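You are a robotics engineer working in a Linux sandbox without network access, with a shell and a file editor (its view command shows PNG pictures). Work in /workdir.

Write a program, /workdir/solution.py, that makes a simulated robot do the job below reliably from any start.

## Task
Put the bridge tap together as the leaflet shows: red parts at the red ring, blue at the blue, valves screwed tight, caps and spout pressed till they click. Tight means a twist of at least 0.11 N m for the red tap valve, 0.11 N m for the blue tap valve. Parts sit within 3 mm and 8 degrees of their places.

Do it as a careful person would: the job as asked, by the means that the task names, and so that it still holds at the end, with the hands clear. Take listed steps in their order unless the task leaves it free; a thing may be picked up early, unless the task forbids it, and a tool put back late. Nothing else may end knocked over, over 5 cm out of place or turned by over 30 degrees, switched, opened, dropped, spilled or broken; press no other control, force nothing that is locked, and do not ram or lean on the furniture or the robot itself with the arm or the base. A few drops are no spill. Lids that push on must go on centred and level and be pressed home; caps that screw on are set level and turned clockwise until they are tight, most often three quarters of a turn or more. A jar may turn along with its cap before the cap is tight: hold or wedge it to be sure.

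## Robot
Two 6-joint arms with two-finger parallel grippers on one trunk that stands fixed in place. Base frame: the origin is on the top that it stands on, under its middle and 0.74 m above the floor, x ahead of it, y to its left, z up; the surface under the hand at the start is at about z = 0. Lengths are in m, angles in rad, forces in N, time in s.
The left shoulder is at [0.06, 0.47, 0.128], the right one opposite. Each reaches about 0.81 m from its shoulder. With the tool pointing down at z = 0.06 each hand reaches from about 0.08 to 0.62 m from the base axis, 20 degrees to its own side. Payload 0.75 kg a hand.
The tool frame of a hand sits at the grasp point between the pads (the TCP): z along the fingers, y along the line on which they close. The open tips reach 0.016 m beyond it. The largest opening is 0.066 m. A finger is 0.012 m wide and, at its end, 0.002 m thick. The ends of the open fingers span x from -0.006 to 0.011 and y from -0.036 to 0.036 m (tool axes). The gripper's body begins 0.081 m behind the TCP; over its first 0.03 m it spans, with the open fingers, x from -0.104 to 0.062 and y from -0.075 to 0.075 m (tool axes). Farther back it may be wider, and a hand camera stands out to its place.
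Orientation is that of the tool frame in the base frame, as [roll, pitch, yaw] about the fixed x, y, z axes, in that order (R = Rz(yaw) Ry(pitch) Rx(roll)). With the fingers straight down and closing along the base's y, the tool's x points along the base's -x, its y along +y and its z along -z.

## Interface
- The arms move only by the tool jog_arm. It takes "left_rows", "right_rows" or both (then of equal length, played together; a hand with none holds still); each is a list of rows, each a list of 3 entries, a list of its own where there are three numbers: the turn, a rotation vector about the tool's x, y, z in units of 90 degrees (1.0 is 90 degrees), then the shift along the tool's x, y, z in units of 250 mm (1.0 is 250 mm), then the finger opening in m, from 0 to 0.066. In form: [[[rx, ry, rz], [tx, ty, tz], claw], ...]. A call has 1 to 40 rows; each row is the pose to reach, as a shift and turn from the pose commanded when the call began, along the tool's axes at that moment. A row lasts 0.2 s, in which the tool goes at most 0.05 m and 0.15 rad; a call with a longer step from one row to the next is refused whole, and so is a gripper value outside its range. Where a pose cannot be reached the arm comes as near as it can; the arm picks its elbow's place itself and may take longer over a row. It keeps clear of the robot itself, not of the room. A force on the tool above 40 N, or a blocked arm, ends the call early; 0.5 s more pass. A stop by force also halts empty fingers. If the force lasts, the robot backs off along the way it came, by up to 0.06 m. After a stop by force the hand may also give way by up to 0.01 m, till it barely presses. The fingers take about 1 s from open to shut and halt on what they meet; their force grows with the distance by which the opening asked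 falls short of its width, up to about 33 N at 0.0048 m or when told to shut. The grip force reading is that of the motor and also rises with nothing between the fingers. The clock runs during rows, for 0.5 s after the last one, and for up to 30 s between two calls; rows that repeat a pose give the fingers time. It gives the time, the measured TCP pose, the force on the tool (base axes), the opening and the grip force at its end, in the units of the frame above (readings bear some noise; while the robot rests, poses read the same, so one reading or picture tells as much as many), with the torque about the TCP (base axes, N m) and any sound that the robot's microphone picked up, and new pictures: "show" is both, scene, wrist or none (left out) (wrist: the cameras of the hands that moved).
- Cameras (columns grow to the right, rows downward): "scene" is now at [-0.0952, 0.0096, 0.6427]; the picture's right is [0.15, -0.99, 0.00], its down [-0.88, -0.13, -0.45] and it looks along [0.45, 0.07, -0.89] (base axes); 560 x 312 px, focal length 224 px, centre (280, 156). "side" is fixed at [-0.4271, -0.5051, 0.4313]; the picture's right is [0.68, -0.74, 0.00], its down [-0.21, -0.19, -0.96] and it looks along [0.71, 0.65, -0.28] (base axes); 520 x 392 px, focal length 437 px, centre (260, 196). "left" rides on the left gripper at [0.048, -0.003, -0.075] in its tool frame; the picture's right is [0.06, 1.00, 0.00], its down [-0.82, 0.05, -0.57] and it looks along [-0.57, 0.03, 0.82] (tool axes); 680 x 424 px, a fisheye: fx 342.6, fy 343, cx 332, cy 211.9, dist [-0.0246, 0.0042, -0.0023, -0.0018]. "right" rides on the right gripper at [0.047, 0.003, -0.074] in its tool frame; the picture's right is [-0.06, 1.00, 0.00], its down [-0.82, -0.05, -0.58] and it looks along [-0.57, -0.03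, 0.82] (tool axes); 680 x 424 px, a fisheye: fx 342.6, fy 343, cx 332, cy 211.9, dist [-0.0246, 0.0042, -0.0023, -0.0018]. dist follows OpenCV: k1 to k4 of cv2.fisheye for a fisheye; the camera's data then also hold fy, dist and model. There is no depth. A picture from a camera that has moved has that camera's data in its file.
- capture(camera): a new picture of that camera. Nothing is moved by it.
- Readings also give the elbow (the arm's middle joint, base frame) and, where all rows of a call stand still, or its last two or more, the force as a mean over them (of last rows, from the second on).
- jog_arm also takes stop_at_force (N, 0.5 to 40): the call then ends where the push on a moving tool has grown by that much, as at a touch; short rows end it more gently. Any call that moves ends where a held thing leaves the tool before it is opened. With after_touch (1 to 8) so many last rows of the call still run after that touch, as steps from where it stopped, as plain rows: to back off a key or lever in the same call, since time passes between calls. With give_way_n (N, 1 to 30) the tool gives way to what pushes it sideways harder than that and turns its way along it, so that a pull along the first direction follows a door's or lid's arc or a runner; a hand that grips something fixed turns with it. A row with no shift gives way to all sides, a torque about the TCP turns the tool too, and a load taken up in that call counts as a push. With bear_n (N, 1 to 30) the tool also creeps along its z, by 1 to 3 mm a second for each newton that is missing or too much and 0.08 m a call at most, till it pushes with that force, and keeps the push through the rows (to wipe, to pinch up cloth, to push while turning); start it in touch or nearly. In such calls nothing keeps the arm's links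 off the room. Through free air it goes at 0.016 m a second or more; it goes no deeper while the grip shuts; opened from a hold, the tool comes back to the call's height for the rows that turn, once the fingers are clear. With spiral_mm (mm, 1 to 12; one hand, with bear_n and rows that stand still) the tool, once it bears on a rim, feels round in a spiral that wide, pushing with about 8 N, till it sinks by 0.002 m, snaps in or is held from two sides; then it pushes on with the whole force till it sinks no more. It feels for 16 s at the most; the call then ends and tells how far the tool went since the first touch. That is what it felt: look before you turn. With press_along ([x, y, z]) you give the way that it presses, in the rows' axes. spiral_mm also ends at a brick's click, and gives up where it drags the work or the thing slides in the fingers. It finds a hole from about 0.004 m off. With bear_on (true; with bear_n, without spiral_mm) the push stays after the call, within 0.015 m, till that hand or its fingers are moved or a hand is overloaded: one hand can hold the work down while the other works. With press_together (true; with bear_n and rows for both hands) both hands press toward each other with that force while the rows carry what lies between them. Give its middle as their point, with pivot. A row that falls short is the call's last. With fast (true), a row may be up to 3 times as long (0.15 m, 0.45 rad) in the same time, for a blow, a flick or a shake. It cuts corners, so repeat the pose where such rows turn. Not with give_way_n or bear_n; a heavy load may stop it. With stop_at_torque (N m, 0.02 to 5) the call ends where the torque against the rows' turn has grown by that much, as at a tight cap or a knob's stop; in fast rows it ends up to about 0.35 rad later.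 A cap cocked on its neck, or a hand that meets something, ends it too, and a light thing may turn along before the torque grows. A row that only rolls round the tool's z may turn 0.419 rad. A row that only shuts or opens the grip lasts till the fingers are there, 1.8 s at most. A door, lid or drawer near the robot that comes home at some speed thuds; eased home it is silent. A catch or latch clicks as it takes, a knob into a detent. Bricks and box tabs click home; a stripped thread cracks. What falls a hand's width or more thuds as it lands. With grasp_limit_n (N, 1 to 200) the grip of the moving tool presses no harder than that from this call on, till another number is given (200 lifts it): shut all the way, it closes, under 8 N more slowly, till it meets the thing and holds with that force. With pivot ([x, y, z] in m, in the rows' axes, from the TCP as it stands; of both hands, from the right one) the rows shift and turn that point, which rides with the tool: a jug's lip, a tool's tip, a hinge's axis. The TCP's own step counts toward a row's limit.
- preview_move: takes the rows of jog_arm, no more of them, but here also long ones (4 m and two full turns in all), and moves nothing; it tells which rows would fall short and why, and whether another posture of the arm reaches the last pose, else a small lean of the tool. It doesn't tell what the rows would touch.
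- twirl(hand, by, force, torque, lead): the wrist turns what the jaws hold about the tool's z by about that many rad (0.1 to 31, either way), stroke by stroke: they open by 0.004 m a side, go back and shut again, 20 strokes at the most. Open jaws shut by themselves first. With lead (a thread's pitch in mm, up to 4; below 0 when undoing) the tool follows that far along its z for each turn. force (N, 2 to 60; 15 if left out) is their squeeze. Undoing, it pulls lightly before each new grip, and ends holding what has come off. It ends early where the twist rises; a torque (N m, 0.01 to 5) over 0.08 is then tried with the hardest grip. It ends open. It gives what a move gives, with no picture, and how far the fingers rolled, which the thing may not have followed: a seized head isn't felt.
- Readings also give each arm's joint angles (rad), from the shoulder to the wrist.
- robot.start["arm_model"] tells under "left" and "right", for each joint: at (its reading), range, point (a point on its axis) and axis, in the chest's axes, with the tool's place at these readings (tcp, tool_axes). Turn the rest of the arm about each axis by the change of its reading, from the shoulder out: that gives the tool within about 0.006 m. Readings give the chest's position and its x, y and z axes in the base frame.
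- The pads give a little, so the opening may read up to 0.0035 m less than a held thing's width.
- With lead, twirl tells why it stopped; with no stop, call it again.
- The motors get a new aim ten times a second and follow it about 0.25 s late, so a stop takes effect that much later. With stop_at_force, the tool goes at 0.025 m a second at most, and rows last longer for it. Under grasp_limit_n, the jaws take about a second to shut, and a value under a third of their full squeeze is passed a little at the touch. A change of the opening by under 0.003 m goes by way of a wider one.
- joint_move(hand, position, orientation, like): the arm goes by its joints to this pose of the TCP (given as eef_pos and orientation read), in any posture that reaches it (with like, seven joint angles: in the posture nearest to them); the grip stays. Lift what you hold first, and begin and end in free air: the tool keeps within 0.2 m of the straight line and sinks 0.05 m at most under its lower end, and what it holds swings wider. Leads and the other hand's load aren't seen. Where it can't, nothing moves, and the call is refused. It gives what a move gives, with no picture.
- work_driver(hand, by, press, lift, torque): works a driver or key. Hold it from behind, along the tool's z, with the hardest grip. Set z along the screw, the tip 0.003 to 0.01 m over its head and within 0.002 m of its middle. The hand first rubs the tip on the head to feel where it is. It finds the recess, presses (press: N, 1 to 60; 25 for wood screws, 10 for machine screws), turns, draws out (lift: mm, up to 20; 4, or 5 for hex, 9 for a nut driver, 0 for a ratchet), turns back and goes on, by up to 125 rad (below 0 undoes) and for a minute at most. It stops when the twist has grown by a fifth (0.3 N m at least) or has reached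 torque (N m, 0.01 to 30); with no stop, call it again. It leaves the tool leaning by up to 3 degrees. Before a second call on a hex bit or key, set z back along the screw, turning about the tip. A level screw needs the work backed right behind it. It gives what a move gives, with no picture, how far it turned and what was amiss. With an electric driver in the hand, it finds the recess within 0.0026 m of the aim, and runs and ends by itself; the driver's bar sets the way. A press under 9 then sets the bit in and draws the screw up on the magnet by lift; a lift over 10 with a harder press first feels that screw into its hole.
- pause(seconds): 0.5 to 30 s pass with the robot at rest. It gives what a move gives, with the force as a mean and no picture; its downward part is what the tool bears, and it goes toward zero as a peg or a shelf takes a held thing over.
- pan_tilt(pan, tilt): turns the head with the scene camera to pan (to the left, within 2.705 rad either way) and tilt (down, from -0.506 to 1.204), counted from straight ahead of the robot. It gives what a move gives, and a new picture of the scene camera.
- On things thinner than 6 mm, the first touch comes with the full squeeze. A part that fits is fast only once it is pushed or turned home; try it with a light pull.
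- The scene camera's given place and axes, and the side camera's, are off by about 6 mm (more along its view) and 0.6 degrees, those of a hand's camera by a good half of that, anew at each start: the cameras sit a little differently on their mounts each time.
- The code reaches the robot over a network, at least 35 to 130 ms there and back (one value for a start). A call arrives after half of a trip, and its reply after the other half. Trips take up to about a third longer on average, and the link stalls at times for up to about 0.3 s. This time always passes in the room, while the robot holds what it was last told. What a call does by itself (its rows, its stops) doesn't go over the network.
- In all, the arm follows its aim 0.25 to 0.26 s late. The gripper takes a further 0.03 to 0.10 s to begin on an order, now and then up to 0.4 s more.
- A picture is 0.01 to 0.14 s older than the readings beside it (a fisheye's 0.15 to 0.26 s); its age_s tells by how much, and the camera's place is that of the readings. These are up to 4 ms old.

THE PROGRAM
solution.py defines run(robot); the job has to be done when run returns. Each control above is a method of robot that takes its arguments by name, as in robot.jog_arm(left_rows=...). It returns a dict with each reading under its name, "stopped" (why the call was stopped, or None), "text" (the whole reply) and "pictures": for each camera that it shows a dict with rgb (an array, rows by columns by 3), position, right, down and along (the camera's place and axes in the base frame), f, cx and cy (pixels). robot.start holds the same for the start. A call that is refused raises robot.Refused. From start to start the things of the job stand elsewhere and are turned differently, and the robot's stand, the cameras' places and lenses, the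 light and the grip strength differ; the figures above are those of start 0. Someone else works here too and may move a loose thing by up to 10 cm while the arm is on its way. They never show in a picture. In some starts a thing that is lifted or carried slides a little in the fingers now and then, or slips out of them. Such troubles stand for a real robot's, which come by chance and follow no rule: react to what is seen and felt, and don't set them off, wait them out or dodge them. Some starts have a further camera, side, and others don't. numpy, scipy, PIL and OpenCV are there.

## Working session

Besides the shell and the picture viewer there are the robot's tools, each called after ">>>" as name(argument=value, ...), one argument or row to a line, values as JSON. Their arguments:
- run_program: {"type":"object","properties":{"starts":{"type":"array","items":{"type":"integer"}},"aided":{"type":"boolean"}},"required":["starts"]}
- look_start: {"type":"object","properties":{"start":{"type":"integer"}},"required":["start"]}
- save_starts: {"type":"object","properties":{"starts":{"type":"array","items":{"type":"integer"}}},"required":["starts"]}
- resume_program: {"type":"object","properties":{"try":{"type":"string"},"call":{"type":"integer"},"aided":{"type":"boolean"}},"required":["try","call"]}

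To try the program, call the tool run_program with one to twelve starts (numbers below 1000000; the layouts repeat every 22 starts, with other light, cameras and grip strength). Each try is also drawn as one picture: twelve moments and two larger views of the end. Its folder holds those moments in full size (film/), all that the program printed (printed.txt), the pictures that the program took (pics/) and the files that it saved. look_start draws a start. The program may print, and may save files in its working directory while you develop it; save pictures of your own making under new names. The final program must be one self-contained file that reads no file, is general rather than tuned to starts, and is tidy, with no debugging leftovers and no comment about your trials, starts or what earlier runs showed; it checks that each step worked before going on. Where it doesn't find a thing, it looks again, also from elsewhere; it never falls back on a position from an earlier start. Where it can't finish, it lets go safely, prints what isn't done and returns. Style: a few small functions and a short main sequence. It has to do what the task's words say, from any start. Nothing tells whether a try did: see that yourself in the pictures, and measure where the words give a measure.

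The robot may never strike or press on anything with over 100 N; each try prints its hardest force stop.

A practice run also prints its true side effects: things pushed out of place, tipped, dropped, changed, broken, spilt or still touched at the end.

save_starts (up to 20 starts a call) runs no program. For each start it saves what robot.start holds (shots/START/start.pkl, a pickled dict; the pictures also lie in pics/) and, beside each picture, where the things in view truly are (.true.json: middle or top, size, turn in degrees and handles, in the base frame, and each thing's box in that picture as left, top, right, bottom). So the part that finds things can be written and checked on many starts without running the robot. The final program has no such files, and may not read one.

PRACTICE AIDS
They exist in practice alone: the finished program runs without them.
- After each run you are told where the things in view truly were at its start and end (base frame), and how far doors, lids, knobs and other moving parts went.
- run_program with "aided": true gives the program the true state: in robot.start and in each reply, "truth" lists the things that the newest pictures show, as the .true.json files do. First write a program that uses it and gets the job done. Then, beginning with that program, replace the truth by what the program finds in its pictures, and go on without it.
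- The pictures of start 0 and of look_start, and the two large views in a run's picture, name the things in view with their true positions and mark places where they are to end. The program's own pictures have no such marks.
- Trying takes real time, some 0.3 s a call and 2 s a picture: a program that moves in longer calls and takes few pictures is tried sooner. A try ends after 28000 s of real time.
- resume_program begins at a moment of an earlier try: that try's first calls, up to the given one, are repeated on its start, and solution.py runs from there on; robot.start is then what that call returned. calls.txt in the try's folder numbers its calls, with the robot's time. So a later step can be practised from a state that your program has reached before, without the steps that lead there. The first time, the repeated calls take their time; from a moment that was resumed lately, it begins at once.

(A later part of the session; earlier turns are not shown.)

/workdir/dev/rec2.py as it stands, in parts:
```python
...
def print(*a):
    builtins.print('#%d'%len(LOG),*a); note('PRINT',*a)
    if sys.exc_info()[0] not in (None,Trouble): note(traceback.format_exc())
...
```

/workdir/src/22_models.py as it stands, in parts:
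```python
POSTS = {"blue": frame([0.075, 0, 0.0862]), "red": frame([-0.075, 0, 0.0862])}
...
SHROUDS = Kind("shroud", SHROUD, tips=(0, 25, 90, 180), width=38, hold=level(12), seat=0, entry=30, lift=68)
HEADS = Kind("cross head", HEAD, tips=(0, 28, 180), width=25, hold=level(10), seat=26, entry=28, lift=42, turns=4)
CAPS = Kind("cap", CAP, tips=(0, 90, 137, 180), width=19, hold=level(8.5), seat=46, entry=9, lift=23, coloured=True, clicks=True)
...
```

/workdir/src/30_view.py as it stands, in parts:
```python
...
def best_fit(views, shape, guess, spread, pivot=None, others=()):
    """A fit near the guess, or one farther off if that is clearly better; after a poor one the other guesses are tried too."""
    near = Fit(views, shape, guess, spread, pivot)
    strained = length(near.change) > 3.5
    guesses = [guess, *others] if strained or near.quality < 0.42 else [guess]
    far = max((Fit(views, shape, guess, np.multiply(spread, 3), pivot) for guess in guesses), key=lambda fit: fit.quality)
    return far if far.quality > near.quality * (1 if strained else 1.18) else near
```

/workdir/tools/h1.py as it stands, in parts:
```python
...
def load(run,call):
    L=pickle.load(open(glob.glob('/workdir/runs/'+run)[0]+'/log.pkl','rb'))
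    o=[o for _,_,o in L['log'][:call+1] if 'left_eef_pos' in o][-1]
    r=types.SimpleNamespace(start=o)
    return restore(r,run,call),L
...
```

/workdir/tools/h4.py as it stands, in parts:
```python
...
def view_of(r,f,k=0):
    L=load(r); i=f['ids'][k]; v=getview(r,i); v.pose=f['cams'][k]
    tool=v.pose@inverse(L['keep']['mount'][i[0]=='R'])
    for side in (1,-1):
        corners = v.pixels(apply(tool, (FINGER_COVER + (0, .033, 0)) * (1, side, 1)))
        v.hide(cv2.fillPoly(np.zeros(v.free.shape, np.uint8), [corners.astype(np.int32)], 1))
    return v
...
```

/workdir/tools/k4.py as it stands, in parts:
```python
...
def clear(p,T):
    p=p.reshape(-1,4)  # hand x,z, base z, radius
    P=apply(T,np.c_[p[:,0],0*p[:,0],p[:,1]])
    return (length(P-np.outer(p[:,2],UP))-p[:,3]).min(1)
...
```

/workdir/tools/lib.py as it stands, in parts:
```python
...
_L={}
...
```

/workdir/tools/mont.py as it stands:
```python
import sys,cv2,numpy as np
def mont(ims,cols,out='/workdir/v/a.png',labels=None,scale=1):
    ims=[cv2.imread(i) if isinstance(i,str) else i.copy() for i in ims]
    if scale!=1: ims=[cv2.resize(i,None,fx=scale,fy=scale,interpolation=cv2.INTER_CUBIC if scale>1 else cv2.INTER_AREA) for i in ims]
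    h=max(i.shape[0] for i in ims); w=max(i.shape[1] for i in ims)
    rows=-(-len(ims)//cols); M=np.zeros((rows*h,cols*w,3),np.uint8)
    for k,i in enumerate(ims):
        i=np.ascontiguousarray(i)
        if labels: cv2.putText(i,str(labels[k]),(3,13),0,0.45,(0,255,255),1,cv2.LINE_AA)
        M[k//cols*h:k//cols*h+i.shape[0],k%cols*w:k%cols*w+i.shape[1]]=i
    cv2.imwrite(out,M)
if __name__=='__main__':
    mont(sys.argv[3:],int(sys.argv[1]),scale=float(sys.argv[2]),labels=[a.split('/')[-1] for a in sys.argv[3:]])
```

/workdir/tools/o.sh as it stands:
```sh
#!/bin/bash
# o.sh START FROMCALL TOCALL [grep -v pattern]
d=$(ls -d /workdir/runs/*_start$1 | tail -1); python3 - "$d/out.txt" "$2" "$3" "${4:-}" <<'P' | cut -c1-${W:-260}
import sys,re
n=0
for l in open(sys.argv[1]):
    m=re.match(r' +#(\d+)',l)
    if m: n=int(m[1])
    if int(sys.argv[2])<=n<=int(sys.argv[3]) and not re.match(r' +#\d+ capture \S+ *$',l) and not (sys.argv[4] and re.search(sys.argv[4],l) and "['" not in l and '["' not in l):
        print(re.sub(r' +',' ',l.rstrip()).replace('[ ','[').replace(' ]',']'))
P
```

```bash
cd /workdir/tools; python3 sm.py 033 2>&1 | grep -A1 -E "start(131|97)$" | fold -w 220; cat ../dev/rec2.py
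```

```text
## 033_start131
 | bva@6 SURVEYeeeeeeeeTpsm | rva@148 Tpsm | bsh@233 T{#240  the held thing left the too} <shroud has left the fingers.> SURVEYe | bsh@249 Tpm | rsh@279 Tpm <shroud is not seen on the tap.> SURVEY | rsh@311 SURVEYAROUNDe
eeeeeeeeeeeeT <shroud is no longer where it was.> SURVEY | rsh@432 SURVEYAROUNDeeeeeeeeeeeeee <Trouble: no loose shroud is in sight> SURVEYee | rsh@564 SURVEYAROUNDeeeeeeeeeeeee <Trouble: no loose shroud is in sight> SUR
VEYee | rsh@694 SURVEYAROUNDeeeeeeeeeeeeeee <Trouble: no loose shroud is in sight> SURVEYee | rsh@831 SURVEYAROUNDeee <cpu 650> 
## 033_start97
 | bva@6 SURVEYeeeeeeeeeeTpsm | rva@146 Tpps{body#200 [0. 4. 1.]}m | bsh@239 Tpm | rsh@268 Tpm | bhe@298 Tppm | rhe@340 Tpm | bca@369 Tpm | rca@393 Tpm | msp@416 TpwwwpwwmADJT{body#482 [-29.  35. -21.]}{#482 pop}m <spout
 is not seen on the tap.> SURVEY{body#505 [-3. 16.  0.]}{body#507 [  3. -16.   0.]}e | msp@521 SURVEYAROUNDeeeeeeeee{#622 out of reach}{#624 out of reach}{#626 out of reach}eeeeeeeeeeeeeeeeeeeee{#714  the arm was blocked
 (hand o}eee{#728  the arm was blocked (hand o}{#730  the arm was blocked (hand o}e <Trouble: no loose spout is in sight.> SURVEY | msp@743 SURVEYAROUNDeeeeeeeeeeeeeeeeeeeeeee <cpu 536> 


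# ======================= dev harness
import pickle, builtins, time, traceback, sys
np.set_printoptions(precision=1, suppress=True, linewidth=200)
NPIC={}; LOG=[]; FITS=[]; OUT=open('out.txt','w'); KEEP={}; VIEWS={}; CUR={}
def note(*a): builtins.print(*a,file=OUT,flush=True)
def print(*a):
    builtins.print('#%d'%len(LOG),*a); note('PRINT',*a)
    if sys.exc_info()[0] not in (None,Trouble): note(traceback.format_exc())
def pstr(p): return '%s lean %.1f@%.0f yaw %.1f'%(origin(p)*1e3,lean(p)/DEG,bearing(p[:,2])/DEG,bearing(p[:,0])/DEG)
def dstr(d): return '%s %s'%(d[:3]*1e3,np.degrees(d[3:]))
SKIP=('stops so far','time_s','left_','right_','chest','head pan','left joints','right joints')
class Rec:
    def __init__(s, robot):
        s.r=robot; s.start=robot.start; s.Refused=robot.Refused
        LOG.append(('start',{},robot.start))
    def __getattr__(s,name):
        f=getattr(s.r,name)
        def g(**k):
            if len(LOG)>MAXCALLS: raise KeyboardInterrupt('too many calls')
            out=f(**k)
            for c,p in out.get('pictures',{}).items(): NPIC[c]=NPIC.get(c,0)+1; p['id']='%s%d'%(c[0].upper(),NPIC[c]); p['call']=len(LOG)
            LOG.append((name,k,{**out,'pictures':{c:{a:b for a,b in p.items() if a!='rgb'} for c,p in out.get('pictures',{}).items()}}))
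            h=k.get('hand') or ('left' if 'left_rows' in k else 'right' if 'right_rows' in k else None)
            extra=[l for l in out['text'].split('\n') if not l.startswith(SKIP)] if h else ''
            opts={a:b for a,b in k.items() if not a.endswith('rows') and a not in('position','orientation','like','hand')}
            if h:
                A=CUR['bench'].arms[h=='right']; A.reply=out
                note('  #%d t%.0f'%(len(LOG)-1,out['time_s']),name[:5]*(name!='jog_arm'),h[0],len(k.get(h+'_rows',())),opts or '',origin(A.pose)*1e3,'lag',A.lag*1e3,'F',np.array(out[h+'_force']),'Tz',out[h+'_ft_torque'][2],'w%.1f'%(out[h+'_grip_width']*1e3),extra or '')
            else: note('  #%d'%(len(LOG)-1),name,*[p['id'] for p in out.get('pictures',{}).values()],'heard' in out['text'] and out['text'][out['text'].index('heard'):][:30] or '')
            return out
        return g
_vinit=View.__init__
def vinit(self,picture,pose):
    _vinit(self,picture,pose); VIEWS[picture.get('id')]=({a:b for a,b in picture.items() if a!='rgb'},pose)
View.__init__=vinit
SHAPES={globals()[n]:n for n in 'BODY BOARD VALVE SHROUD HEAD CAP SPOUT SPOUT_ON_STAND'.split()}
TN=dict(VALVE='tap valve',SHROUD='shroud',HEAD='head',CAP='index',SPOUT='spout',BODY='body')
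def truth_near(name,p,call):
    T=[t for t in LOG[call][2].get('truth') or [] if TN.get(name,'?') in t['name']]
    if not T: return ''
    t=min(T,key=lambda t:length(p-t['centre'])); return 'TRUE d%s yaw %s tilt %s z %s'%((p-t['centre'])*1e3,t['yaw'],t['tilt'],t['foot_top_z'][0])
def true_body(call):
    for _,_,o in LOG[call::-1]:
        for t in o.get('truth') or []:
            if 'body' in t['name']: return on_table(*t['centre'][:2],t['yaw']*DEG)
    return np.eye(4)
_finit=Fit.__init__
def finit(self,views,shape,*a,**k):
    _finit(self,views,shape,*a,**k); fr=sys._getframe(1)
    while fr.f_code.co_name.startswith(('<','best_fit')): fr=fr.f_back
    who=fr.f_code.co_name; name=SHAPES.get(shape,'tap'); ids=[v.lens['id'] for v in views]
    FITS.append(dict(ids=ids,label=who+' '+name,q=self.quality,pix=[self.contour(v)[0].astype(np.float32) for v in views],pose=self.pose,cams=[v.pose for v in views],guess=self.guess,pivot=self.pivot,spread=self.spread))
    if who not in('recognise','find_fixture'):
        note('   fit',who,name,*ids,'q%.2f'%self.quality,pstr(self.pose),'chg',dstr(self.change[:6]*self.spread),truth_near(name,apply((true_body(views[-1].lens['call']) if who in('watch','measure') else np.eye(4))@self.pose,shape.middle),views[-1].lens['call']) if name in TN else '')
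Fit.__init__=finit
_likeness=likeness
def likeness(fit,spots):
    e=_likeness(fit,spots); FITS[-1]['e']=e; return e
_recognise=recognise
def recognise(spots):
    height=spots[0].height; views=[s.view for s in spots]; n=len(FITS); p=_recognise(spots); F=sorted([f for f in FITS[n:] if 'e' in f],key=lambda f:-f['e']); last=FITS[-1]; del FITS[n:]; FITS.append(last if 'e' not in last else F[0])
    KEEP.setdefault('rec',[]).append(dict(ids=[v.lens['id'] for v in views],free=[np.packbits(v.free>0) for v in views],spots=[(s.colour,s.pixels.astype(np.int16)) for s in spots],height=height))
    note('   RECOG',*[v.lens['id'] for v in views],spots[0].colour,'h%.0f'%(height*1e3),p and (p.kind.name+' '+pstr(p.pose)+' q%.2f '%FITS[-1]['q']+truth_near(SHAPES[p.kind.shape],p.middle,views[-1].lens['call'])),*['|%s %d q%.2f e%d'%(f['label'][10:],lean(f['pose'])/DEG,f['q'],f['e']) for f in F[:4]])
    return p
def traced(name,show):
    f=globals()[name]
    def g(*a,**k):
        note('==',name,show(*a) if show else ''); return f(*a,**k)
    globals()[name]=g
for n in 'survey look_around examine set_down thread_on sight sight_spout screw_tight measure watch adjust recover'.split(): traced(n,None)
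def pk(p): return (p.kind.name,p.colour,p.pose,p.fast)
def snap(b): return dict(state=b.state.copy(),doubt=b.doubt.copy(),mounted=[(c,pk(p)) for (k,c),p in b.mounted.items()],parts=[pk(p) for p in b.parts],board=b.fixtures.get(BOARD),stand=b.fixtures.get(STAND),walls=b.walls[b.walls[:,2]==0],mount=[a.mount for a in b.arms])
traced('install',lambda b,k,c,p:KEEP.setdefault('check',{}).update({len(LOG)-1:snap(b)}) or '%s %s @%d'%(c,k.name,len(LOG)-1))
traced('take_hold',lambda b,a,p,g:'%s %s %s grasp z%.0f az%.0f tilt%.0f'%(a.name,p.kind.name,pstr(p.pose),g[2,3]*1e3,bearing(g[:,1])/DEG-90,p.kind.tilts[np.abs(p.kind.grasps-g).sum((1,2)).argmin()]/DEG))
_plan=plan
def plan(*a):
    t=time.process_time(); w=_plan(*a); note('   PLAN cost %.1f'%w[0],w[2].name,w[4] is not None and pstr(w[4]),'cpu %.0f'%(time.process_time()-t)); return w
_route=Bench.route
def route(self,arm,joints):
    path=_route(self,arm,joints); poses=arm.forward(polyline(path,.03)); ne=np.min([length(difference(poses,end)*np.repeat([1,.1],3)) for end in poses[[0,-1]]],0)
    g=self.obstacles().query(apply(poses,arm.cloud),distance_upper_bound=.035)[0].min(1)
    if g.min()<.008: note('   ROUTE gap %.1f at %d/%d, ends %.1f %.1f'%(g.min()*1e3,g.argmin(),len(g),g[0]*1e3,g[-1]*1e3))
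    return path
Bench.route=route
_binit=Bench.__init__
def binit(self,robot): _binit(self,robot); CUR['bench']=self
Bench.__init__=binit
import warnings
warnings.showwarning=lambda m,*a,**k:note('WARN',m,[f.name for f in traceback.extract_stack()][-9:])
MAXCALLS=1300
main=run
def run(robot):
    r=Rec(robot); t=time.process_time()
    try: main(r)
    except BaseException: note(traceback.format_exc()); builtins.print(traceback.format_exc()[-300:])
    finally:
        note('cpu',time.process_time()-t); B=CUR['bench']; KEEP['state']=B.state; KEEP['mount']=[a.mount for a in B.arms]
        pickle.dump(dict(log=LOG,fits=FITS,views=VIEWS,keep=KEEP),open('log.pkl','wb'))
```

```bash
cd /workdir/tools; cat fits.py | head -40; python3 fits.py 1 131:L41:measure 131:L42:measure 131:L36:measure 131:L37:measure
```

```text
from lib import *
# fits.py SCALE START:ID[:label] ...  draws the logged fits on whole pictures
sc=float(sys.argv[1]); ims=[]; C=[(0,255,0),(0,0,255),(255,255,0),(255,0,255),(0,255,255)]
for a in sys.argv[2:]:
    r,i,*w=a.split(':'); im=cv2.resize(img(r,i),None,fx=sc,fy=sc,interpolation=cv2.INTER_CUBIC); F=[f for f in load(r)['fits'] if i in f['ids'] and (not w or w[0] in f['label'])]
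    best={}
    for f in F:
        if f['label'] not in best or f['q']>best[f['label']]['q']: best[f['label']]=f
    for f,c in zip(best.values(),C):
        for u in (f['pix'][f['ids'].index(i)]+.5)*sc-.5: cv2.circle(im,tuple(np.round(u).astype(int)),0 if sc<1 else 1,c,-1)
    ims.append(im)
mont(ims,min(len(ims),max(int(1540/ims[0].shape[1]),1)),labels=sys.argv[2:])
```

View /workdir/v/a.png

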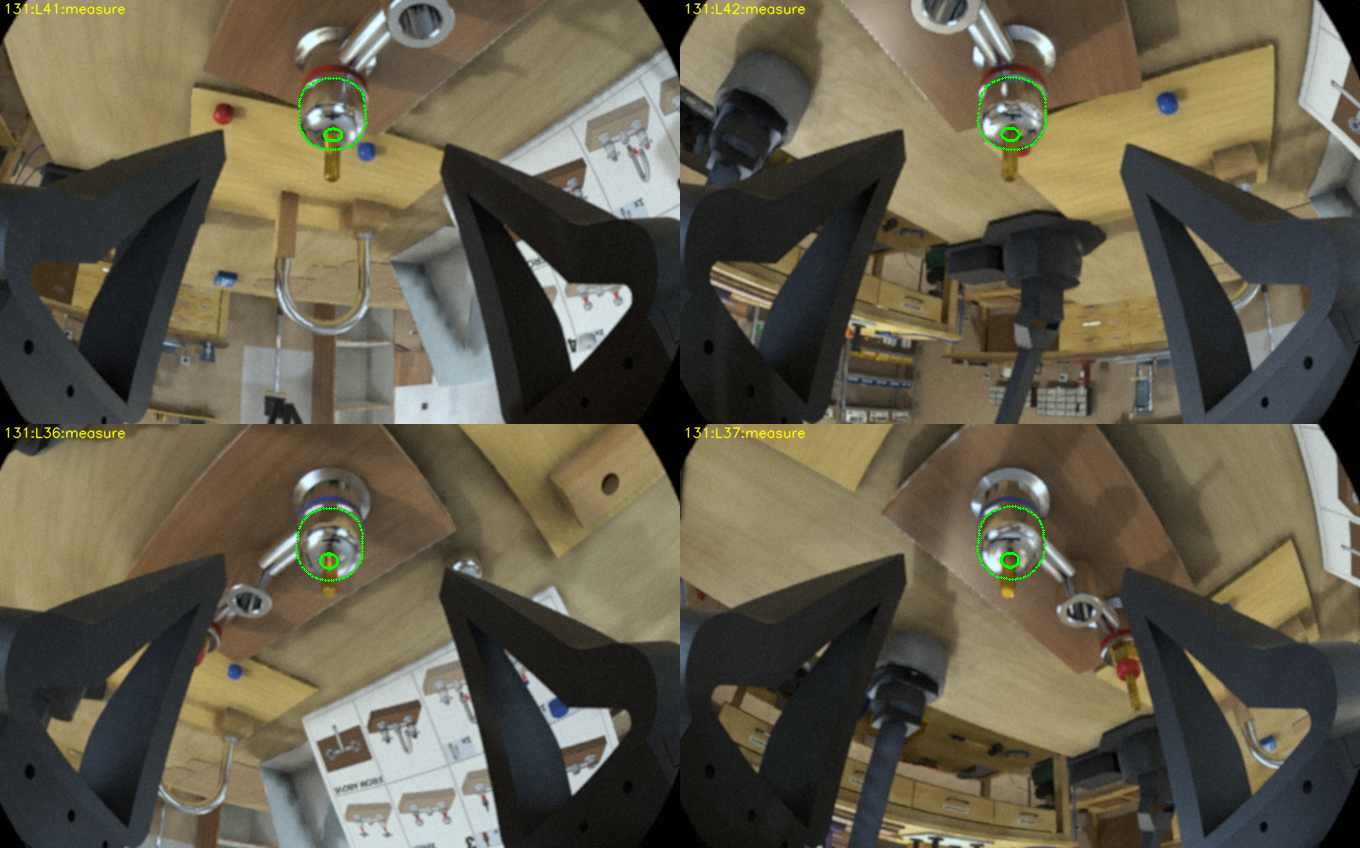

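```bash
cd /workdir/tools; cat lib.py h4.py h1.py; ls ../runs 2>/dev/null | tail -5; ls .. 
```

```text
import glob,pickle,sys,os,json
sys.path.insert(0,'/workdir/tools')
exec(compile(''.join(open(f).read() for f in sorted(glob.glob('/workdir/src/*.py'))),'/workdir/solution.py','exec'))
from mont import mont
np.set_printoptions(precision=2,suppress=True,linewidth=190)
def rdir(r): return sorted(glob.glob(f'/workdir/runs/{r}*' if '_' in str(r) else f'/workdir/runs/*_start{r}'))[-1] if not str(r).startswith(('runs','/')) else r
_L={}
def load(r):
    if r not in _L: _L[r]=pickle.load(open(rdir(r)+'/log.pkl','rb'))
    return _L[r]
def img(r,i):
    F=sorted(glob.glob(f'{rdir(r)}/pics/*_'+dict(L='left',R='right',S='scene')[i[0]]+'.png'),key=lambda f:int(f.split('/')[-1].split('_')[0]))
    return cv2.imread(F[int(i[1:])-1+(dict(L='left',R='right',S='scene')[i[0]] in load(r)['log'][0][2].get('pictures',{}))])
def getview(r,i):
    lens,pose=load(r)['views'][i]; return View({**lens,'rgb':img(r,i)[...,::-1]},pose)
def overlay(im,pix,size=300,pad=15,col=(0,255,0),dots=True):
    if size is None: k=1; lo=np.zeros(2); out=im.copy()
    else:
        p=np.clip(pix,0,im.shape[1::-1]); c=(p.min(0)+p.max(0))/2; h=(p.max(0)-p.min(0)).max()/2+pad; k=size/(2*h); lo=c-h
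        out=cv2.warpAffine(im,np.array([[k,0,-lo[0]*k],[0,k,-lo[1]*k]]),(size,size),flags=cv2.INTER_CUBIC)
    if dots:
        for u in (pix-lo)*k: cv2.circle(out,tuple(np.round(u).astype(int)),1,col,-1)
    return out
def pstr(p): return '%s r%s'%((origin(p)*1e3).round(1),np.degrees(Rotation.from_matrix(p[:3,:3]).as_rotvec()).round(1))
def dstr(d): return '%s %s'%((d[:3]*1e3).round(1),np.degrees(d[3:]).round(1))
def bgr(v): return np.ascontiguousarray(v.lens['rgb'][...,::-1])
def rays(v,pix):
    u=(np.asarray(pix,float)-v.centre)/v.focus; r=length(u); a=np.arctan(r)
    if 'dist' in v.lens:
        for _ in range(8): a=r/v.widening(a)
    return np.concatenate([unit(u)*np.sin(a)[...,None],np.cos(a)[...,None]],-1)@v.pose[:3,:3].T
def flat(v,c,xr,zr,k=10,up=UP,gamma=.7,grid=True):
    c=np.array(c,float); side=unit(np.cross(c-origin(v.pose),up))
    X,Z=np.meshgrid(np.arange(xr[0]*k,xr[1]*k)/k,np.arange(zr[1]*k,zr[0]*k,-1)/k)
    im=sample(bgr(v),v.pixels(c+MM*(X[...,None]*side+Z[...,None]*up)),cv2.INTER_CUBIC); im=(255*(im/255.)**gamma).astype(np.uint8); g=im.copy()
    if not grid: return im
    for x in range(-300,300,5): cv2.line(g,(int((x-xr[0])*k),0),(int((x-xr[0])*k),9999),(0,255,0) if x%10==0 else (200,200,200),1)
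    for z in range(-300,300,5):
        cv2.line(g,(0,int((zr[1]-z)*k)),(9999,int((zr[1]-z)*k)),(0,255,0) if z%10==0 else (200,200,200),1)
    im=cv2.addWeighted(im,.75,g,.25,0)
    for z in range(-300,300,10): cv2.putText(im,str(z),(0,int((zr[1]-z)*k)),0,.4,(0,255,255),1)
    return im
from lib import *
from multiprocessing import Pool
K={k.name:k for k in KINDS}
def tap_at(L,call):
    c=max(k for k in L['keep']['check'] if k<=call); S=L['keep']['check'][c]
    return Shape(BODY.tubes+[t.moved(p[2]) for _,p in S['mounted'] for t in K[p[0]].shape.tubes],BODY.boxes)
def view_of(r,f,k=0):
    L=load(r); i=f['ids'][k]; v=getview(r,i); v.pose=f['cams'][k]
    tool=v.pose@inverse(L['keep']['mount'][i[0]=='R'])
    for side in (1,-1):
        corners = v.pixels(apply(tool, (FINGER_COVER + (0, .033, 0)) * (1, side, 1)))
        v.hide(cv2.fillPoly(np.zeros(v.free.shape, np.uint8), [corners.astype(np.int32)], 1))
    return v
def one(r):
    L=load(r); out=[]
    for f in L['fits']:
        if f['label']=='views_of_tap tap':
            v=view_of(r,f); tap=tap_at(L,v.lens['call'])
            b=best_fit([v],tap,f['guess'],(3,3,2,.7,.7,1.5),f['pivot'])
            d=difference(b.pose@inverse(f['guess'])@f['pivot'],f['pose']@inverse(f['guess'])@f['pivot'])
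            if length(d[:3])>.0015 or length(d[3:])>DEG or f['q']<.36: out.append('%s %s q%.2f -> %.2f %s'%(r,f['ids'],f['q'],b.quality,dstr(d)))
    return out
if __name__=='__main__':
    for o in Pool(8).map(one,[d.split('/')[-1] for d in sorted(glob.glob('/workdir/runs/032_*'))]): print(*o,sep='\n') if o else 0
import sys,pickle,glob,types
import numpy as np
np.set_printoptions(precision=1,suppress=True,linewidth=200)
src=''.join(open(f).read() for f in sorted(glob.glob('/workdir/src/*.py')))+'\nimport pickle\n'+open('/workdir/dev/res.py').read()
exec(src)
def load(run,call):
    L=pickle.load(open(glob.glob('/workdir/runs/'+run)[0]+'/log.pkl','rb'))
    o=[o for _,_,o in L['log'][:call+1] if 'left_eef_pos' in o][-1]
    r=types.SimpleNamespace(start=o)
    return restore(r,run,call),L
if __name__=='__main__':
    b,L=load('030_start98',392)
    place=POSTS['blue']
    for p in [p for p in b.parts if p.kind is HEADS]:
        c,part,arm,grasp,rest=plan(b,p,place); print(c,arm.name)
    b.parts.remove(part)
    for tilt in (0,-2,-4.7,2,4.7):
        lp=nudged(inverse(grasp),np.array([1.8e-3,0,1.1e-3,0,tilt*DEG,0])*(tilt!=0),frame(0.01*UP))
        goals=b.body@place@HEADS.seats@inverse(lp)
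        print(tilt,b.costs(arm,HEADS,goals),arm.effort(goals),arm.effort(raised(goals,HEADS.lift)),arm.effort(backed(goals,.05)))
        print(np.round(arm.solve(raised(goals,HEADS.lift)),2).tolist())
033_start119
033_start127
033_start131
033_start97
033_start98
__pycache__
dev
old
pics
runs
shots
solution.py
src
start0
tools
v
```

```bash
cd /workdir/tools; nproc; cat > h6.py <<'E'
from h4 import *
NEXT={'VALVE':SHROUDS,'SHROUD':HEADS,'HEAD':CAPS}
import collections
pos=collections.defaultdict(list); neg=collections.defaultdict(list)
for d in sorted(glob.glob('/workdir/runs/03[0-3]_*')):
    r=d.split('/')[-1]
    try: L=load(r)
    except: continue
    F=[f for f in L['fits'] if f['label'].startswith('measure ')]
    capped=False
    for a,b in zip(F[::2],F[1::2]):
        n=a['label'][8:]; pos[n].append((a['q'],b['q'])); capped|=n=='CAP'
        if n in NEXT and not capped and r[:3] in('032','033'):
            vs=[view_of(r,a,k) for k in range(2)]
            for v in vs: v.play=.25
            post=POSTS['blue' if a['guess'][0,3]>0 else 'red']; k=NEXT[n]
            neg[k.name].append(best_fit(vs,k.shape,post@k.seats[0],(0.7,0.7,2.5,1.5,1.5,5)).quality)
    import lib; lib._L.clear()
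for n,q in pos.items(): print(n,len(q),np.sort(np.array(q)[:,0])[:10],np.median(q))
for n,q in neg.items(): print('null',n,len(q),np.sort(q)[::-1][:10],np.median(q))
E
export OMP_NUM_THREADS=1; time python3 h6.py
```

```text
2
VALVE 54 [0.38 0.39 0.42 0.42 0.43 0.43 0.43 0.43 0.43 0.43] 0.5154031317555896
SHROUD 52 [0.28 0.37 0.38 0.42 0.43 0.43 0.43 0.44 0.44 0.44] 0.467960577295926
HEAD 93 [0.28 0.3  0.31 0.32 0.32 0.33 0.33 0.33 0.33 0.33] 0.3968937155482226
CAP 48 [0.45 0.51 0.53 0.54 0.54 0.54 0.54 0.55 0.56 0.58] 0.6429950365408958
SPOUT 47 [0.23 0.28 0.31 0.33 0.34 0.36 0.36 0.37 0.37 0.38] 0.41856431281153383
null shroud 41 [0.43 0.38 0.38 0.38 0.37 0.35 0.35 0.35 0.35 0.35] 0.3179833581277817
null cross head 40 [0.34 0.31 0.29 0.28 0.28 0.27 0.27 0.27 0.27 0.27] 0.24747974324130673
null cap 38 [0.47 0.45 0.44 0.44 0.44 0.44 0.43 0.43 0.43 0.41] 0.3827792074210652
real	1m2.502s
user	0m51.616s
sys	0m2.199s
```

```bash
cd /workdir/tools; W=210 ./o.sh 97 440 522 'views_of_tap|measure_body' | head -120
```

```text
 #440 t1019 r 4 [182.8 -40.8 268.9] lag [-4.9 -3.1 -4.6] F [-1.3 5.2 1.] Tz -0.16 w17.3
 #441 t1020 r 4 [186.5 -40. 269.4] lag [-1.1 -1.4 -0.1] F [-1.5 -0.3 1.3] Tz -0.18 w17.3
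 #442 t1022 r 5 [187.6 -38.7 268.2] lag [-0.1 0.6 1.8] F [-0.7 0.4 1.9] Tz -0.17 w17.3
 #443 t1023 r 4 [187.4 -37.7 263.2] lag [-0.7 1. -0.3] F [0.2 0.6 3.7] Tz -0.18 w17.3
 #444 t1025 r 4 [187.6 -36.9 261.6] lag [0.5 2.5 1.3] F [-1.3 0.5 5.1] Tz -0.2 w17.3
 #445 t1026 r 5 [188.2 -36.4 261.6] lag [2. 3.8 4.7] F [-2.2 4.3 8.8] Tz -0.22 w17.3
 #446 t1028 r 6 [187.6 -36.6 275.2] lag [-0.2 2.3 -1.3] F [0.5 1.9 -8.1] Tz 0.19 w17.3
== sight_spout
== watch
 #447 t1032 l 12 [184.6 93.2 203.2] lag [0.1 0.2 -2.1] F [3.9 -9.2 2.5] Tz 0.01 w66.0
 #449 t1035 l 12 [291. 76.3 203.8] lag [1.8 -0.1 -1.5] F [-9.3 6.7 -3.] Tz 0.12 w66.0
 fit watch SPOUT L62 L63 q0.49 [-0.5 -2.2 110.2] lean 0.9@167 yaw 90.5 chg [-2.8 -0.8 -2.] [-0.1 0.3 0.2] TRUE d[0.7 -1.1 -1.1] yaw -58.0 tilt 1 z 0.111
 fit watch SPOUT L62 L63 q0.46 [-0.9 -2.2 110.3] lean 0.7@177 yaw 99.0 chg [-3. -6.2 -1.8] [-5.9 0.1 -6.1] TRUE d[5.4 -7.1 -1.2] yaw -58.0 tilt 1 z 0.111
 #451 t1038 r 5 [187.8 -39.2 269.5] lag [-0.3 0.1 -0.8] F [0.1 12.2 1.7] Tz -0.21 w17.3
 #452 t1040 r 4 [187. -39.3 265.2] lag [-1.3 0.1 -1.] F [0.1 11.3 3.] Tz -0.19 w17.3
 #453 t1041 r 5 [187.1 -38.8 264.3] lag [-1.2 1.3 1.1] F [0.6 3.8 -0.1] Tz 0.22 w17.3
 #454 t1042 r 4 [187.5 -39.4 261.1] lag [-0.5 0.3 0.9] F [-0.8 6.8 2.7] Tz -0.09 w17.3
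 #455 t1044 r 4 [187.2 -40. 256.9] lag [-1.2 -0.7 -0.4] F [-0.2 1.6 0.6] Tz -0.14 w17.3
 #456 t1045 r 5 [187.6 -39.6 255.] lag [-0.1 0.4 0.9] F [0.5 0.1 3.3] Tz -0.05 w17.3
 #457 t1047 r 4 [187.6 -40. 252.7] lag [-0. -0.1 1.6] F [-0.1 0.2 2.4] Tz -0.2 w17.3
 #458 t1048 r 5 [187.5 -39.5 248.8] lag [-0.1 -0.1 0.6] F [-0.2 -0.7 2.9] Tz -0.22 w17.3
 #459 t1050 r 5 [187.7 -39.3 244.] lag [-0. -0.2 -0.2] F [-0.3 0.4 3.] Tz -0.21 w17.3
== watch
 #460 t1053 l 12 [185.7 92.7 203.9] lag [0.8 -0.1 -1.4] F [4.2 -9.6 1.9] Tz 0.02 w66.0
 #462 t1057 l 12 [290.3 76.6 204.6] lag [0.6 0.4 -0.8] F [-8.8 6.3 -3.9] Tz 0.15 w66.0
 fit watch SPOUT L64 L65 q0.48 [-0.4 1. 74.7] lean 0.2@-146 yaw 90.9 chg [3.6 -0. 3.1] [-0.5 -0.7 -0.6] TRUE d[1.3 -1.3 -0.2] yaw -58.0 tilt 0 z 0.075
 fit watch SPOUT L64 L65 q0.48 [-0.4 1. 74.7] lean 0.2@-144 yaw 91.0 chg [3.7 -0.1 3.1] [-0.6 -0.7 -0.7] TRUE d[1.3 -1.4 -0.2] yaw -58.0 tilt 0 z 0.075
 #464 t1064 l 21 [316.5 472.2 300.] lag [-0.7 -0.3 -1.7] F [5.7 0.2 2.7] Tz -0.06 w66.0
 #465 t1066 r 5 [186.9 -39.3 240.3] lag [-0.7 -0.5 -0.9] F [-0.7 2.9 1.9] Tz -0.2 w17.3
 #466 t1067 r 4 [186.6 -39.8 238.3] lag [-1. -0.8 0.1] F [-0.6 3.2 2.9] Tz -0.18 w17.3
 #467 t1068 r 1 [187. -38.9 238.1] lag [1.2 1.7 0.5] F [0.2 3.4 3.] Tz -0.2 w33.4
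 #468 t1070 r 8 [157.2 -57.7 274.9] lag [-0.6 -0.9 0.3] F [0.5 2.3 -5.7] Tz 0.18 w33.4
== measure
 #469 t1075 r 12 [184. -129.9 204.9] lag [-0.8 -0.6 -0.4] F [0.4 0.1 4.9] Tz -0.02 w66.0
 #471 t1082 r 26 [171.6 -51.3 328.9] lag [0.5 0.1 0.6] F [-1.4 -12.1 -10.1] Tz 0.07 w66.0
 #473 t1088 r 20 [289.1 -116.1 204.2] lag [-0.6 -3.4 -1.1] F [-1.5 -2. 3.5] Tz 0.21 w66.0
 fit measure SPOUT R26 R27 R28 q0.38 [0.3 0.3 67.7] lean 2.5@-0 yaw 90.3 chg [0.3 -0.3 -1.5] [2.5 -0. -0.5] TRUE d[0.7 -1. -1.8] yaw -58.0 tilt 3 z 0.063
 fit measure SPOUT R26 R27 R28 q0.43 [-2.3 -0.9 69.4] lean 4.1@6 yaw 90.4 chg [-0.8 2.4 0.2] [4.1 0.4 -0.4] TRUE d[0.7 -0.3 -1.7] yaw -58.0 tilt 3 z 0.063
== adjust
== take_hold right spout [221.3 -18.6 67.7] lean 2.5@-149 yaw -58.1 grasp z166 az-94 tilt16
 #475 t1103 r 16 [185.7 -56.5 281.1] lag [-1.3 -1.6 1.4] F [-2.5 -7.3 -2.4] Tz 0.02 w34.1
 fit take_hold SPOUT R29 q0.50 [218.6 -18.4 66.8] lean 2.5@-147 yaw -57.7 chg [-2.5 -0.1 -0.9] [0. 0.1 0.3] TRUE d[-5.6 1. -2.7] yaw -58.0 tilt 3 z 0.063
 #477 t1104 r 5 [178.8 -52.5 255.3] lag [-1.3 -2.1 0.6] F [5.7 14.8 5.5] Tz 0.05 w34.1
 #478 t1106 r 6 [175.1 -46.6 233.9] lag [-0.4 -0.9 3.4] F [-0.5 -0.9 3.] Tz 0.03 w34.1
 #479 t1108 r 4 [175.4 -45.7 231.3] lag [-0.1 0.1 0.8] F [0.8 1.2 4.] Tz 0.03 w34.1
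 #480 t1109 r 1 [175.3 -45.7 231.1] lag [-0.2 0.1 0.6] F [0.8 0.3 4.2] Tz 0.07 w14.6
 #481 t1110 r 5 [181.5 -41.1 232.] lag [1.7 0.8 -0.3] F [-4.9 -13.2 0.6] Tz 0.03 w14.4 ['heard: snap']
 #482 t1117 r 30 [168.4 31.9 234.2] lag [-21.4 19.3 1.2] F [-5.5 -3.8 -2.9] Tz 0.72 w19.0 ['heard: pop']
 #483 t1118 r 5 [168.4 31.7 232.9] lag [-21.5 19.8 3.7] F [-0.7 24.3 12.4] Tz 0.66 w17.3
 #484 t1119 r 1 [193.4 20. 226.6] lag [-1.9 1.2 -2.] F [1.1 7.2 2.6] Tz 0.06 w33.4
 #485 t1122 r 8 [184. 9.4 276.5] lag [-1.5 0.4 1.8] F [1.8 9. -0.1] Tz 0.07 w33.4
== measure
 #486 t1126 r 11 [184.1 -129.9 206.] lag [-1.2 -0.5 0.7] F [3.3 8.8 2.5] Tz 0.01 w66.0
 #488 t1129 r 8 [178.2 -9.4 318.6] lag [-0.2 -0.3 0.2] F [-3. -15.5 -10.8] Tz 0.08 w66.0
 #490 t1134 r 13 [287.6 -113.4 206.8] lag [-2.5 -0.7 1.5] F [9.1 7.2 1.8] Tz 0.16 w66.0
 fit measure SPOUT R30 R31 R32 q0.23 [-0.5 -0. 65.7] lean 5.2@-42 yaw 6.3 chg [-0.5 -0. -3.5] [3.7 3.6 6.2] TRUE d[26. 23. -5.3] yaw -122.0 tilt 3 z 0.064
 fit measure SPOUT R30 R31 R32 q0.25 [-4.9 -1.4 76.8] lean 16.5@-75 yaw 15.8 chg [-4.9 -1.4 7.6] [16.4 2. 15.8] TRUE d[18.4 38.3 -9.] yaw -122.0 tilt 3 z 0.064
PRINT Trouble: the spout is not seen on the tap.
== recover
== survey
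 #492 t1143 r 21 [318.2 -471.3 296.5] lag [-1.1 1.2 -4.1] F [0.8 1.3 -6.] Tz 0.05 w66.0
 #493 pan_tilt S2
 #494 t1160 l 16 [182.1 61.2 226.3] lag [25.9 10. 6.2] F [4.8 15.7 5.2] Tz -0.01 w64.1
 #496 t1168 l 28 [211.3 2.6 179.5] lag [-0.3 -1.1 -0.5] F [-3.9 11.5 -2.7] Tz 0.08 w66.0
 #498 t1173 l 16 [245.3 86.6 186.1] lag [-0.1 0.8 -1.5] F [8.1 -10.3 1.4] Tz -0.17 w66.0
 #500 t1177 l 12 [158.8 124.7 160.5] lag [0. 0.8 -2.] F [3.3 -8.4 0.9] Tz 0.05 w66.0
 #502 t1182 l 15 [321.1 472.4 300.6] lag [3. -0.2 -0.9] F [-4.5 -0.4 -6.8] Tz 0.01 w66.0
 #503 t1186 r 17 [192. -45. 219.4] lag [-1.8 -2.1 -0.7] F [-1.9 -6.3 -2.6] Tz -0.03 w66.0
 #505 t1192 r 21 [148. 33.1 197.5] lag [-29.3 5.1 17.5] F [-8.9 -18.5 8.6] Tz 0.49 w64.3
 #507 t1202 r 35 [210. 23.1 178.9] lag [-2.5 0.6 -1.1] F [-3.5 -12. -3.2] Tz -0.03 w66.0
 #509 t1207 r 15 [285.1 -51.7 161.7] lag [-0.1 -1.1 -0.8] F [-3.3 -2.4 2.3] Tz -0.15 w66.0
 #511 t1212 r 15 [176.6 -29.7 172.3] lag [-2.3 -1.3 0.7] F [3.8 13.3 -0.4] Tz 0.01 w66.0
 #513 t1218 r 18 [437.2 -486.8 222.7] lag [0.6 -0.8 -0.9] F [-8.2 1.2 -3.8] Tz 0.04 w66.0
 #515 t1225 r 28 [436. -347.1 223.6] lag [-0.7 1.2 0.] F [-10.7 -5.3 -5.1] Tz 0.09 w66.0
 fit measure_fixture SPOUT_ON_STAND R38 R39 q0.19 [437.3 -415.3 15.] lean 0.3@174 yaw -88.2 chg [-1.7 0.4 -0.1] [-0.4 0.2 -0.]
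 fit measure_stand SPOUT R38 R39 q0.06 [438.2 -415.8 15.8] lean 0.2@-28 yaw -86.8 chg [0.5 1. 0.9] [-0.5 0.2 1.4] TRUE d[242.3 -457. -51.1] yaw -114.0 tilt 3 z 0.063
== examine
 #517 t1230 r 16 [319.8 -472.7 300.] lag [-0.2 -0.3 -0.1] F [9.5 0.8 6.3] Tz -0.04 w66.0
 #518 t1236 l 23 [271.9 130.8 129.9] lag [1. 0.6 -1.4] F [0.7 -0.8 3.9] Tz -0.06 w66.0
 #520 t1245 l 28 [205.1 77.3 131.] lag [13.6 4.8 -0.3] F [1.1 15.2 -3.8] Tz -0.02 w66.0
== install middle spout @521
== survey
 #522 t1249 l 16 [318.5 471.7 300.2] lag [0.3 -0.8 -1.2] F [9.1 -1.2 2.4] Tz 0.06 w66.0
```

```bash
cd /workdir; grep -l "pop" runs/*/out.txt; for f in $(grep -l "pop" runs/*/out.txt | tail -6); do echo $f; grep -B2 -A1 "pop" $f | cut -c1-170 | head -12; done; cd tools; W=150 ./o.sh 97 486 492 | grep views_of_tap; cat /workdir/runs/03[23]*/out.txt | grep "fit views_of_tap" | awk '{print $5}' | sort | uniq -c | head -20
```

```text
runs/016_start0/out.txt
runs/023_start47/out.txt
runs/028_start80/out.txt
runs/030_start100/out.txt
runs/031_start100/out.txt
runs/032_start97/out.txt
runs/033_start97/out.txt
runs/023_start47/out.txt
  #483 t1061  r 5  [268.4  50.9 133.5] lag [2.2 0.2 5.5] F [-0.3 -2.2  7. ] Tz -0.18 w11.4 
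  #484 t1062  r 5  [268.8  52.  133.4] lag [2.6 1.3 9.4] F [ 1.2  3.2 11.7] Tz -0.17 w11.4 
  #485 t1064  r 5  [269.4  52.7 132.1] lag [ 3.2  2.  12.1] F [-0.6  4.3 11.6] Tz -0.29 w11.4 ['heard: pop']
  #486 t1066  r 4  [269.5  53.1 131.7] lag [ 3.2  2.3 13.7] F [-0.4  1.8 14. ] Tz -0.26 w11.4 
runs/028_start80/out.txt
  #527 t1405  l 6  [238.  139.2 228.1] lag [-0.1  0.7  0.8] F [0.4 0.7 4.6] Tz -0.06 w33.5 
  #528 t1406  l 1  [237.5 138.9 227.7] lag [-0.6  0.4  0.3] F [-0.2  1.7  4.6] Tz 0.03 w14.3 
  #529 t1409  l 11  [237.2 137.5 276.7] lag [-1.7 -0.8 -0.7] F [-5.2  6.8 -8.7] Tz 0.05 w14.3 ['heard: pop']
== thread_on 
runs/030_start100/out.txt
  #550 capture L77 
== look_around 
  #551 t1266  l 9  [200.5 105.8 211.1] lag [3.6 0.2 2.8] F [  4.4 -12.6   6.1] Tz 0.22 w65.6 ['heard: pop']
  #552 capture L78 
--
== examine 
  #634 t1476 joint l 0  [162.   99.7 167.2] lag [ 0.2  0.5 -0.1] F [-1.2  2.9 -3.3] Tz 0.12 w65.9 
  #635 t1486  l 29  [ 81.2  53.  136.4] lag [-1.2 -1.6  5.1] F [ 1.2 -0.9  4.8] Tz -0.03 w65.9 ['heard: pop']
  #636 capture L92 
--
   RECOG L100 L101 blue h58 None |VALVE 3 q0.26 e47 |CAP 179 q0.22 e18 |VALVE 84 q0.24 e14 |CAP 137 q0.24 e11
== examine 
runs/031_start100/out.txt
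  #11 t1002  l 6  [293.1  45.6 232.7] lag [-1.4  0.4 -0.2] F [ 0.6 -1.5  5.5] Tz 0.0 w34.0 
  #12 t1004  l 1  [293.2  45.8 231.3] lag [-1.3  0.5 -1.6] F [ 0.3 -0.5  6.8] Tz 0.01 w14.0 
  #13 t1006  l 11  [294.5  45.2 280.7] lag [-0.4  0.8 -2. ] F [-7.6 11.8 -9.9] Tz 0.01 w14.0 ['heard: pop']
== thread_on 
runs/032_start97/out.txt
  #496 capture L63 
   fit measure_body tap L63 q0.38 [217.3 -19.   -4.9] lean 0.5@-180 yaw -153.1 chg [ 1.5 -3.1  6.3] [-0.6 -0.2  0.1] 
  #497 t1115  l 16  [253.1  36.8 241. ] lag [-0.7  2.1  1.5] F [  8.7 -16.5   6. ] Tz -0.02 w65.8 ['heard: pop']
  #498 capture L64 
runs/033_start97/out.txt
  #480 t1109  r 1  [175.3 -45.7 231.1] lag [-0.2  0.1  0.6] F [0.8 0.3 4.2] Tz 0.07 w14.6 
  #481 t1110  r 5  [181.5 -41.1 232. ] lag [ 1.7  0.8 -0.3] F [ -4.9 -13.2   0.6] Tz 0.03 w14.4 ['heard: snap']
  #482 t1117  r 30  [168.4  31.9 234.2] lag [-21.4  19.3   1.2] F [-5.5 -3.8 -2.9] Tz 0.72 w19.0 ['heard: pop']
  #483 t1118  r 5  [168.4  31.7 232.9] lag [-21.5  19.8   3.7] F [-0.7 24.3 12.4] Tz 0.66 w17.3 
 fit views_of_tap tap R30 q0.20 [215.1 -15.8 0.3] lean 0.6@26 yaw -149.1 chg [3. -5.2 0.3] [-0. -0.6 -0.8]
 fit views_of_tap tap R30 q0.26 [208.2 -16.9 -1.] lean 0.5@-30 yaw -140.6 chg [10. -7.1 -1.] [-0.5 -0.2 7.7]
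 fit views_of_tap tap R31 q0.22 [212.7 -21.2 -1.8] lean 1.6@22 yaw -148.3 chg [2.4 -1.6 1.] [-0.3 0.1 1.6]
 fit views_of_tap tap R31 q0.30 [197.2 -8.4 0.4] lean 4.2@-9 yaw -146.0 chg [4.4 3. 9.5] [-2.8 2.3 3.1]
 fit views_of_tap tap R32 q0.22 [207.1 -16.7 5.4] lean 0.2@-112 yaw -146.4 chg [11.7 -8.5 5.4] [-0.1 0.2 1.9]
 fit views_of_tap tap R32 q0.23 [205.4 -20.7 8.8] lean 0.9@16 yaw -146.8 chg [13.4 -5.8 8.7] [-0.2 -0.8 1.5]
      1 q0.20
      2 q0.22
      2 q0.23
      1 q0.26
      3 q0.30
      1 q0.31
      3 q0.32
      4 q0.33
      5 q0.34
      6 q0.35
      9 q0.36
     14 q0.37
     26 q0.38
     19 q0.39
     43 q0.40
     41 q0.41
     57 q0.42
     53 q0.43
     58 q0.44
     54 q0.45
```

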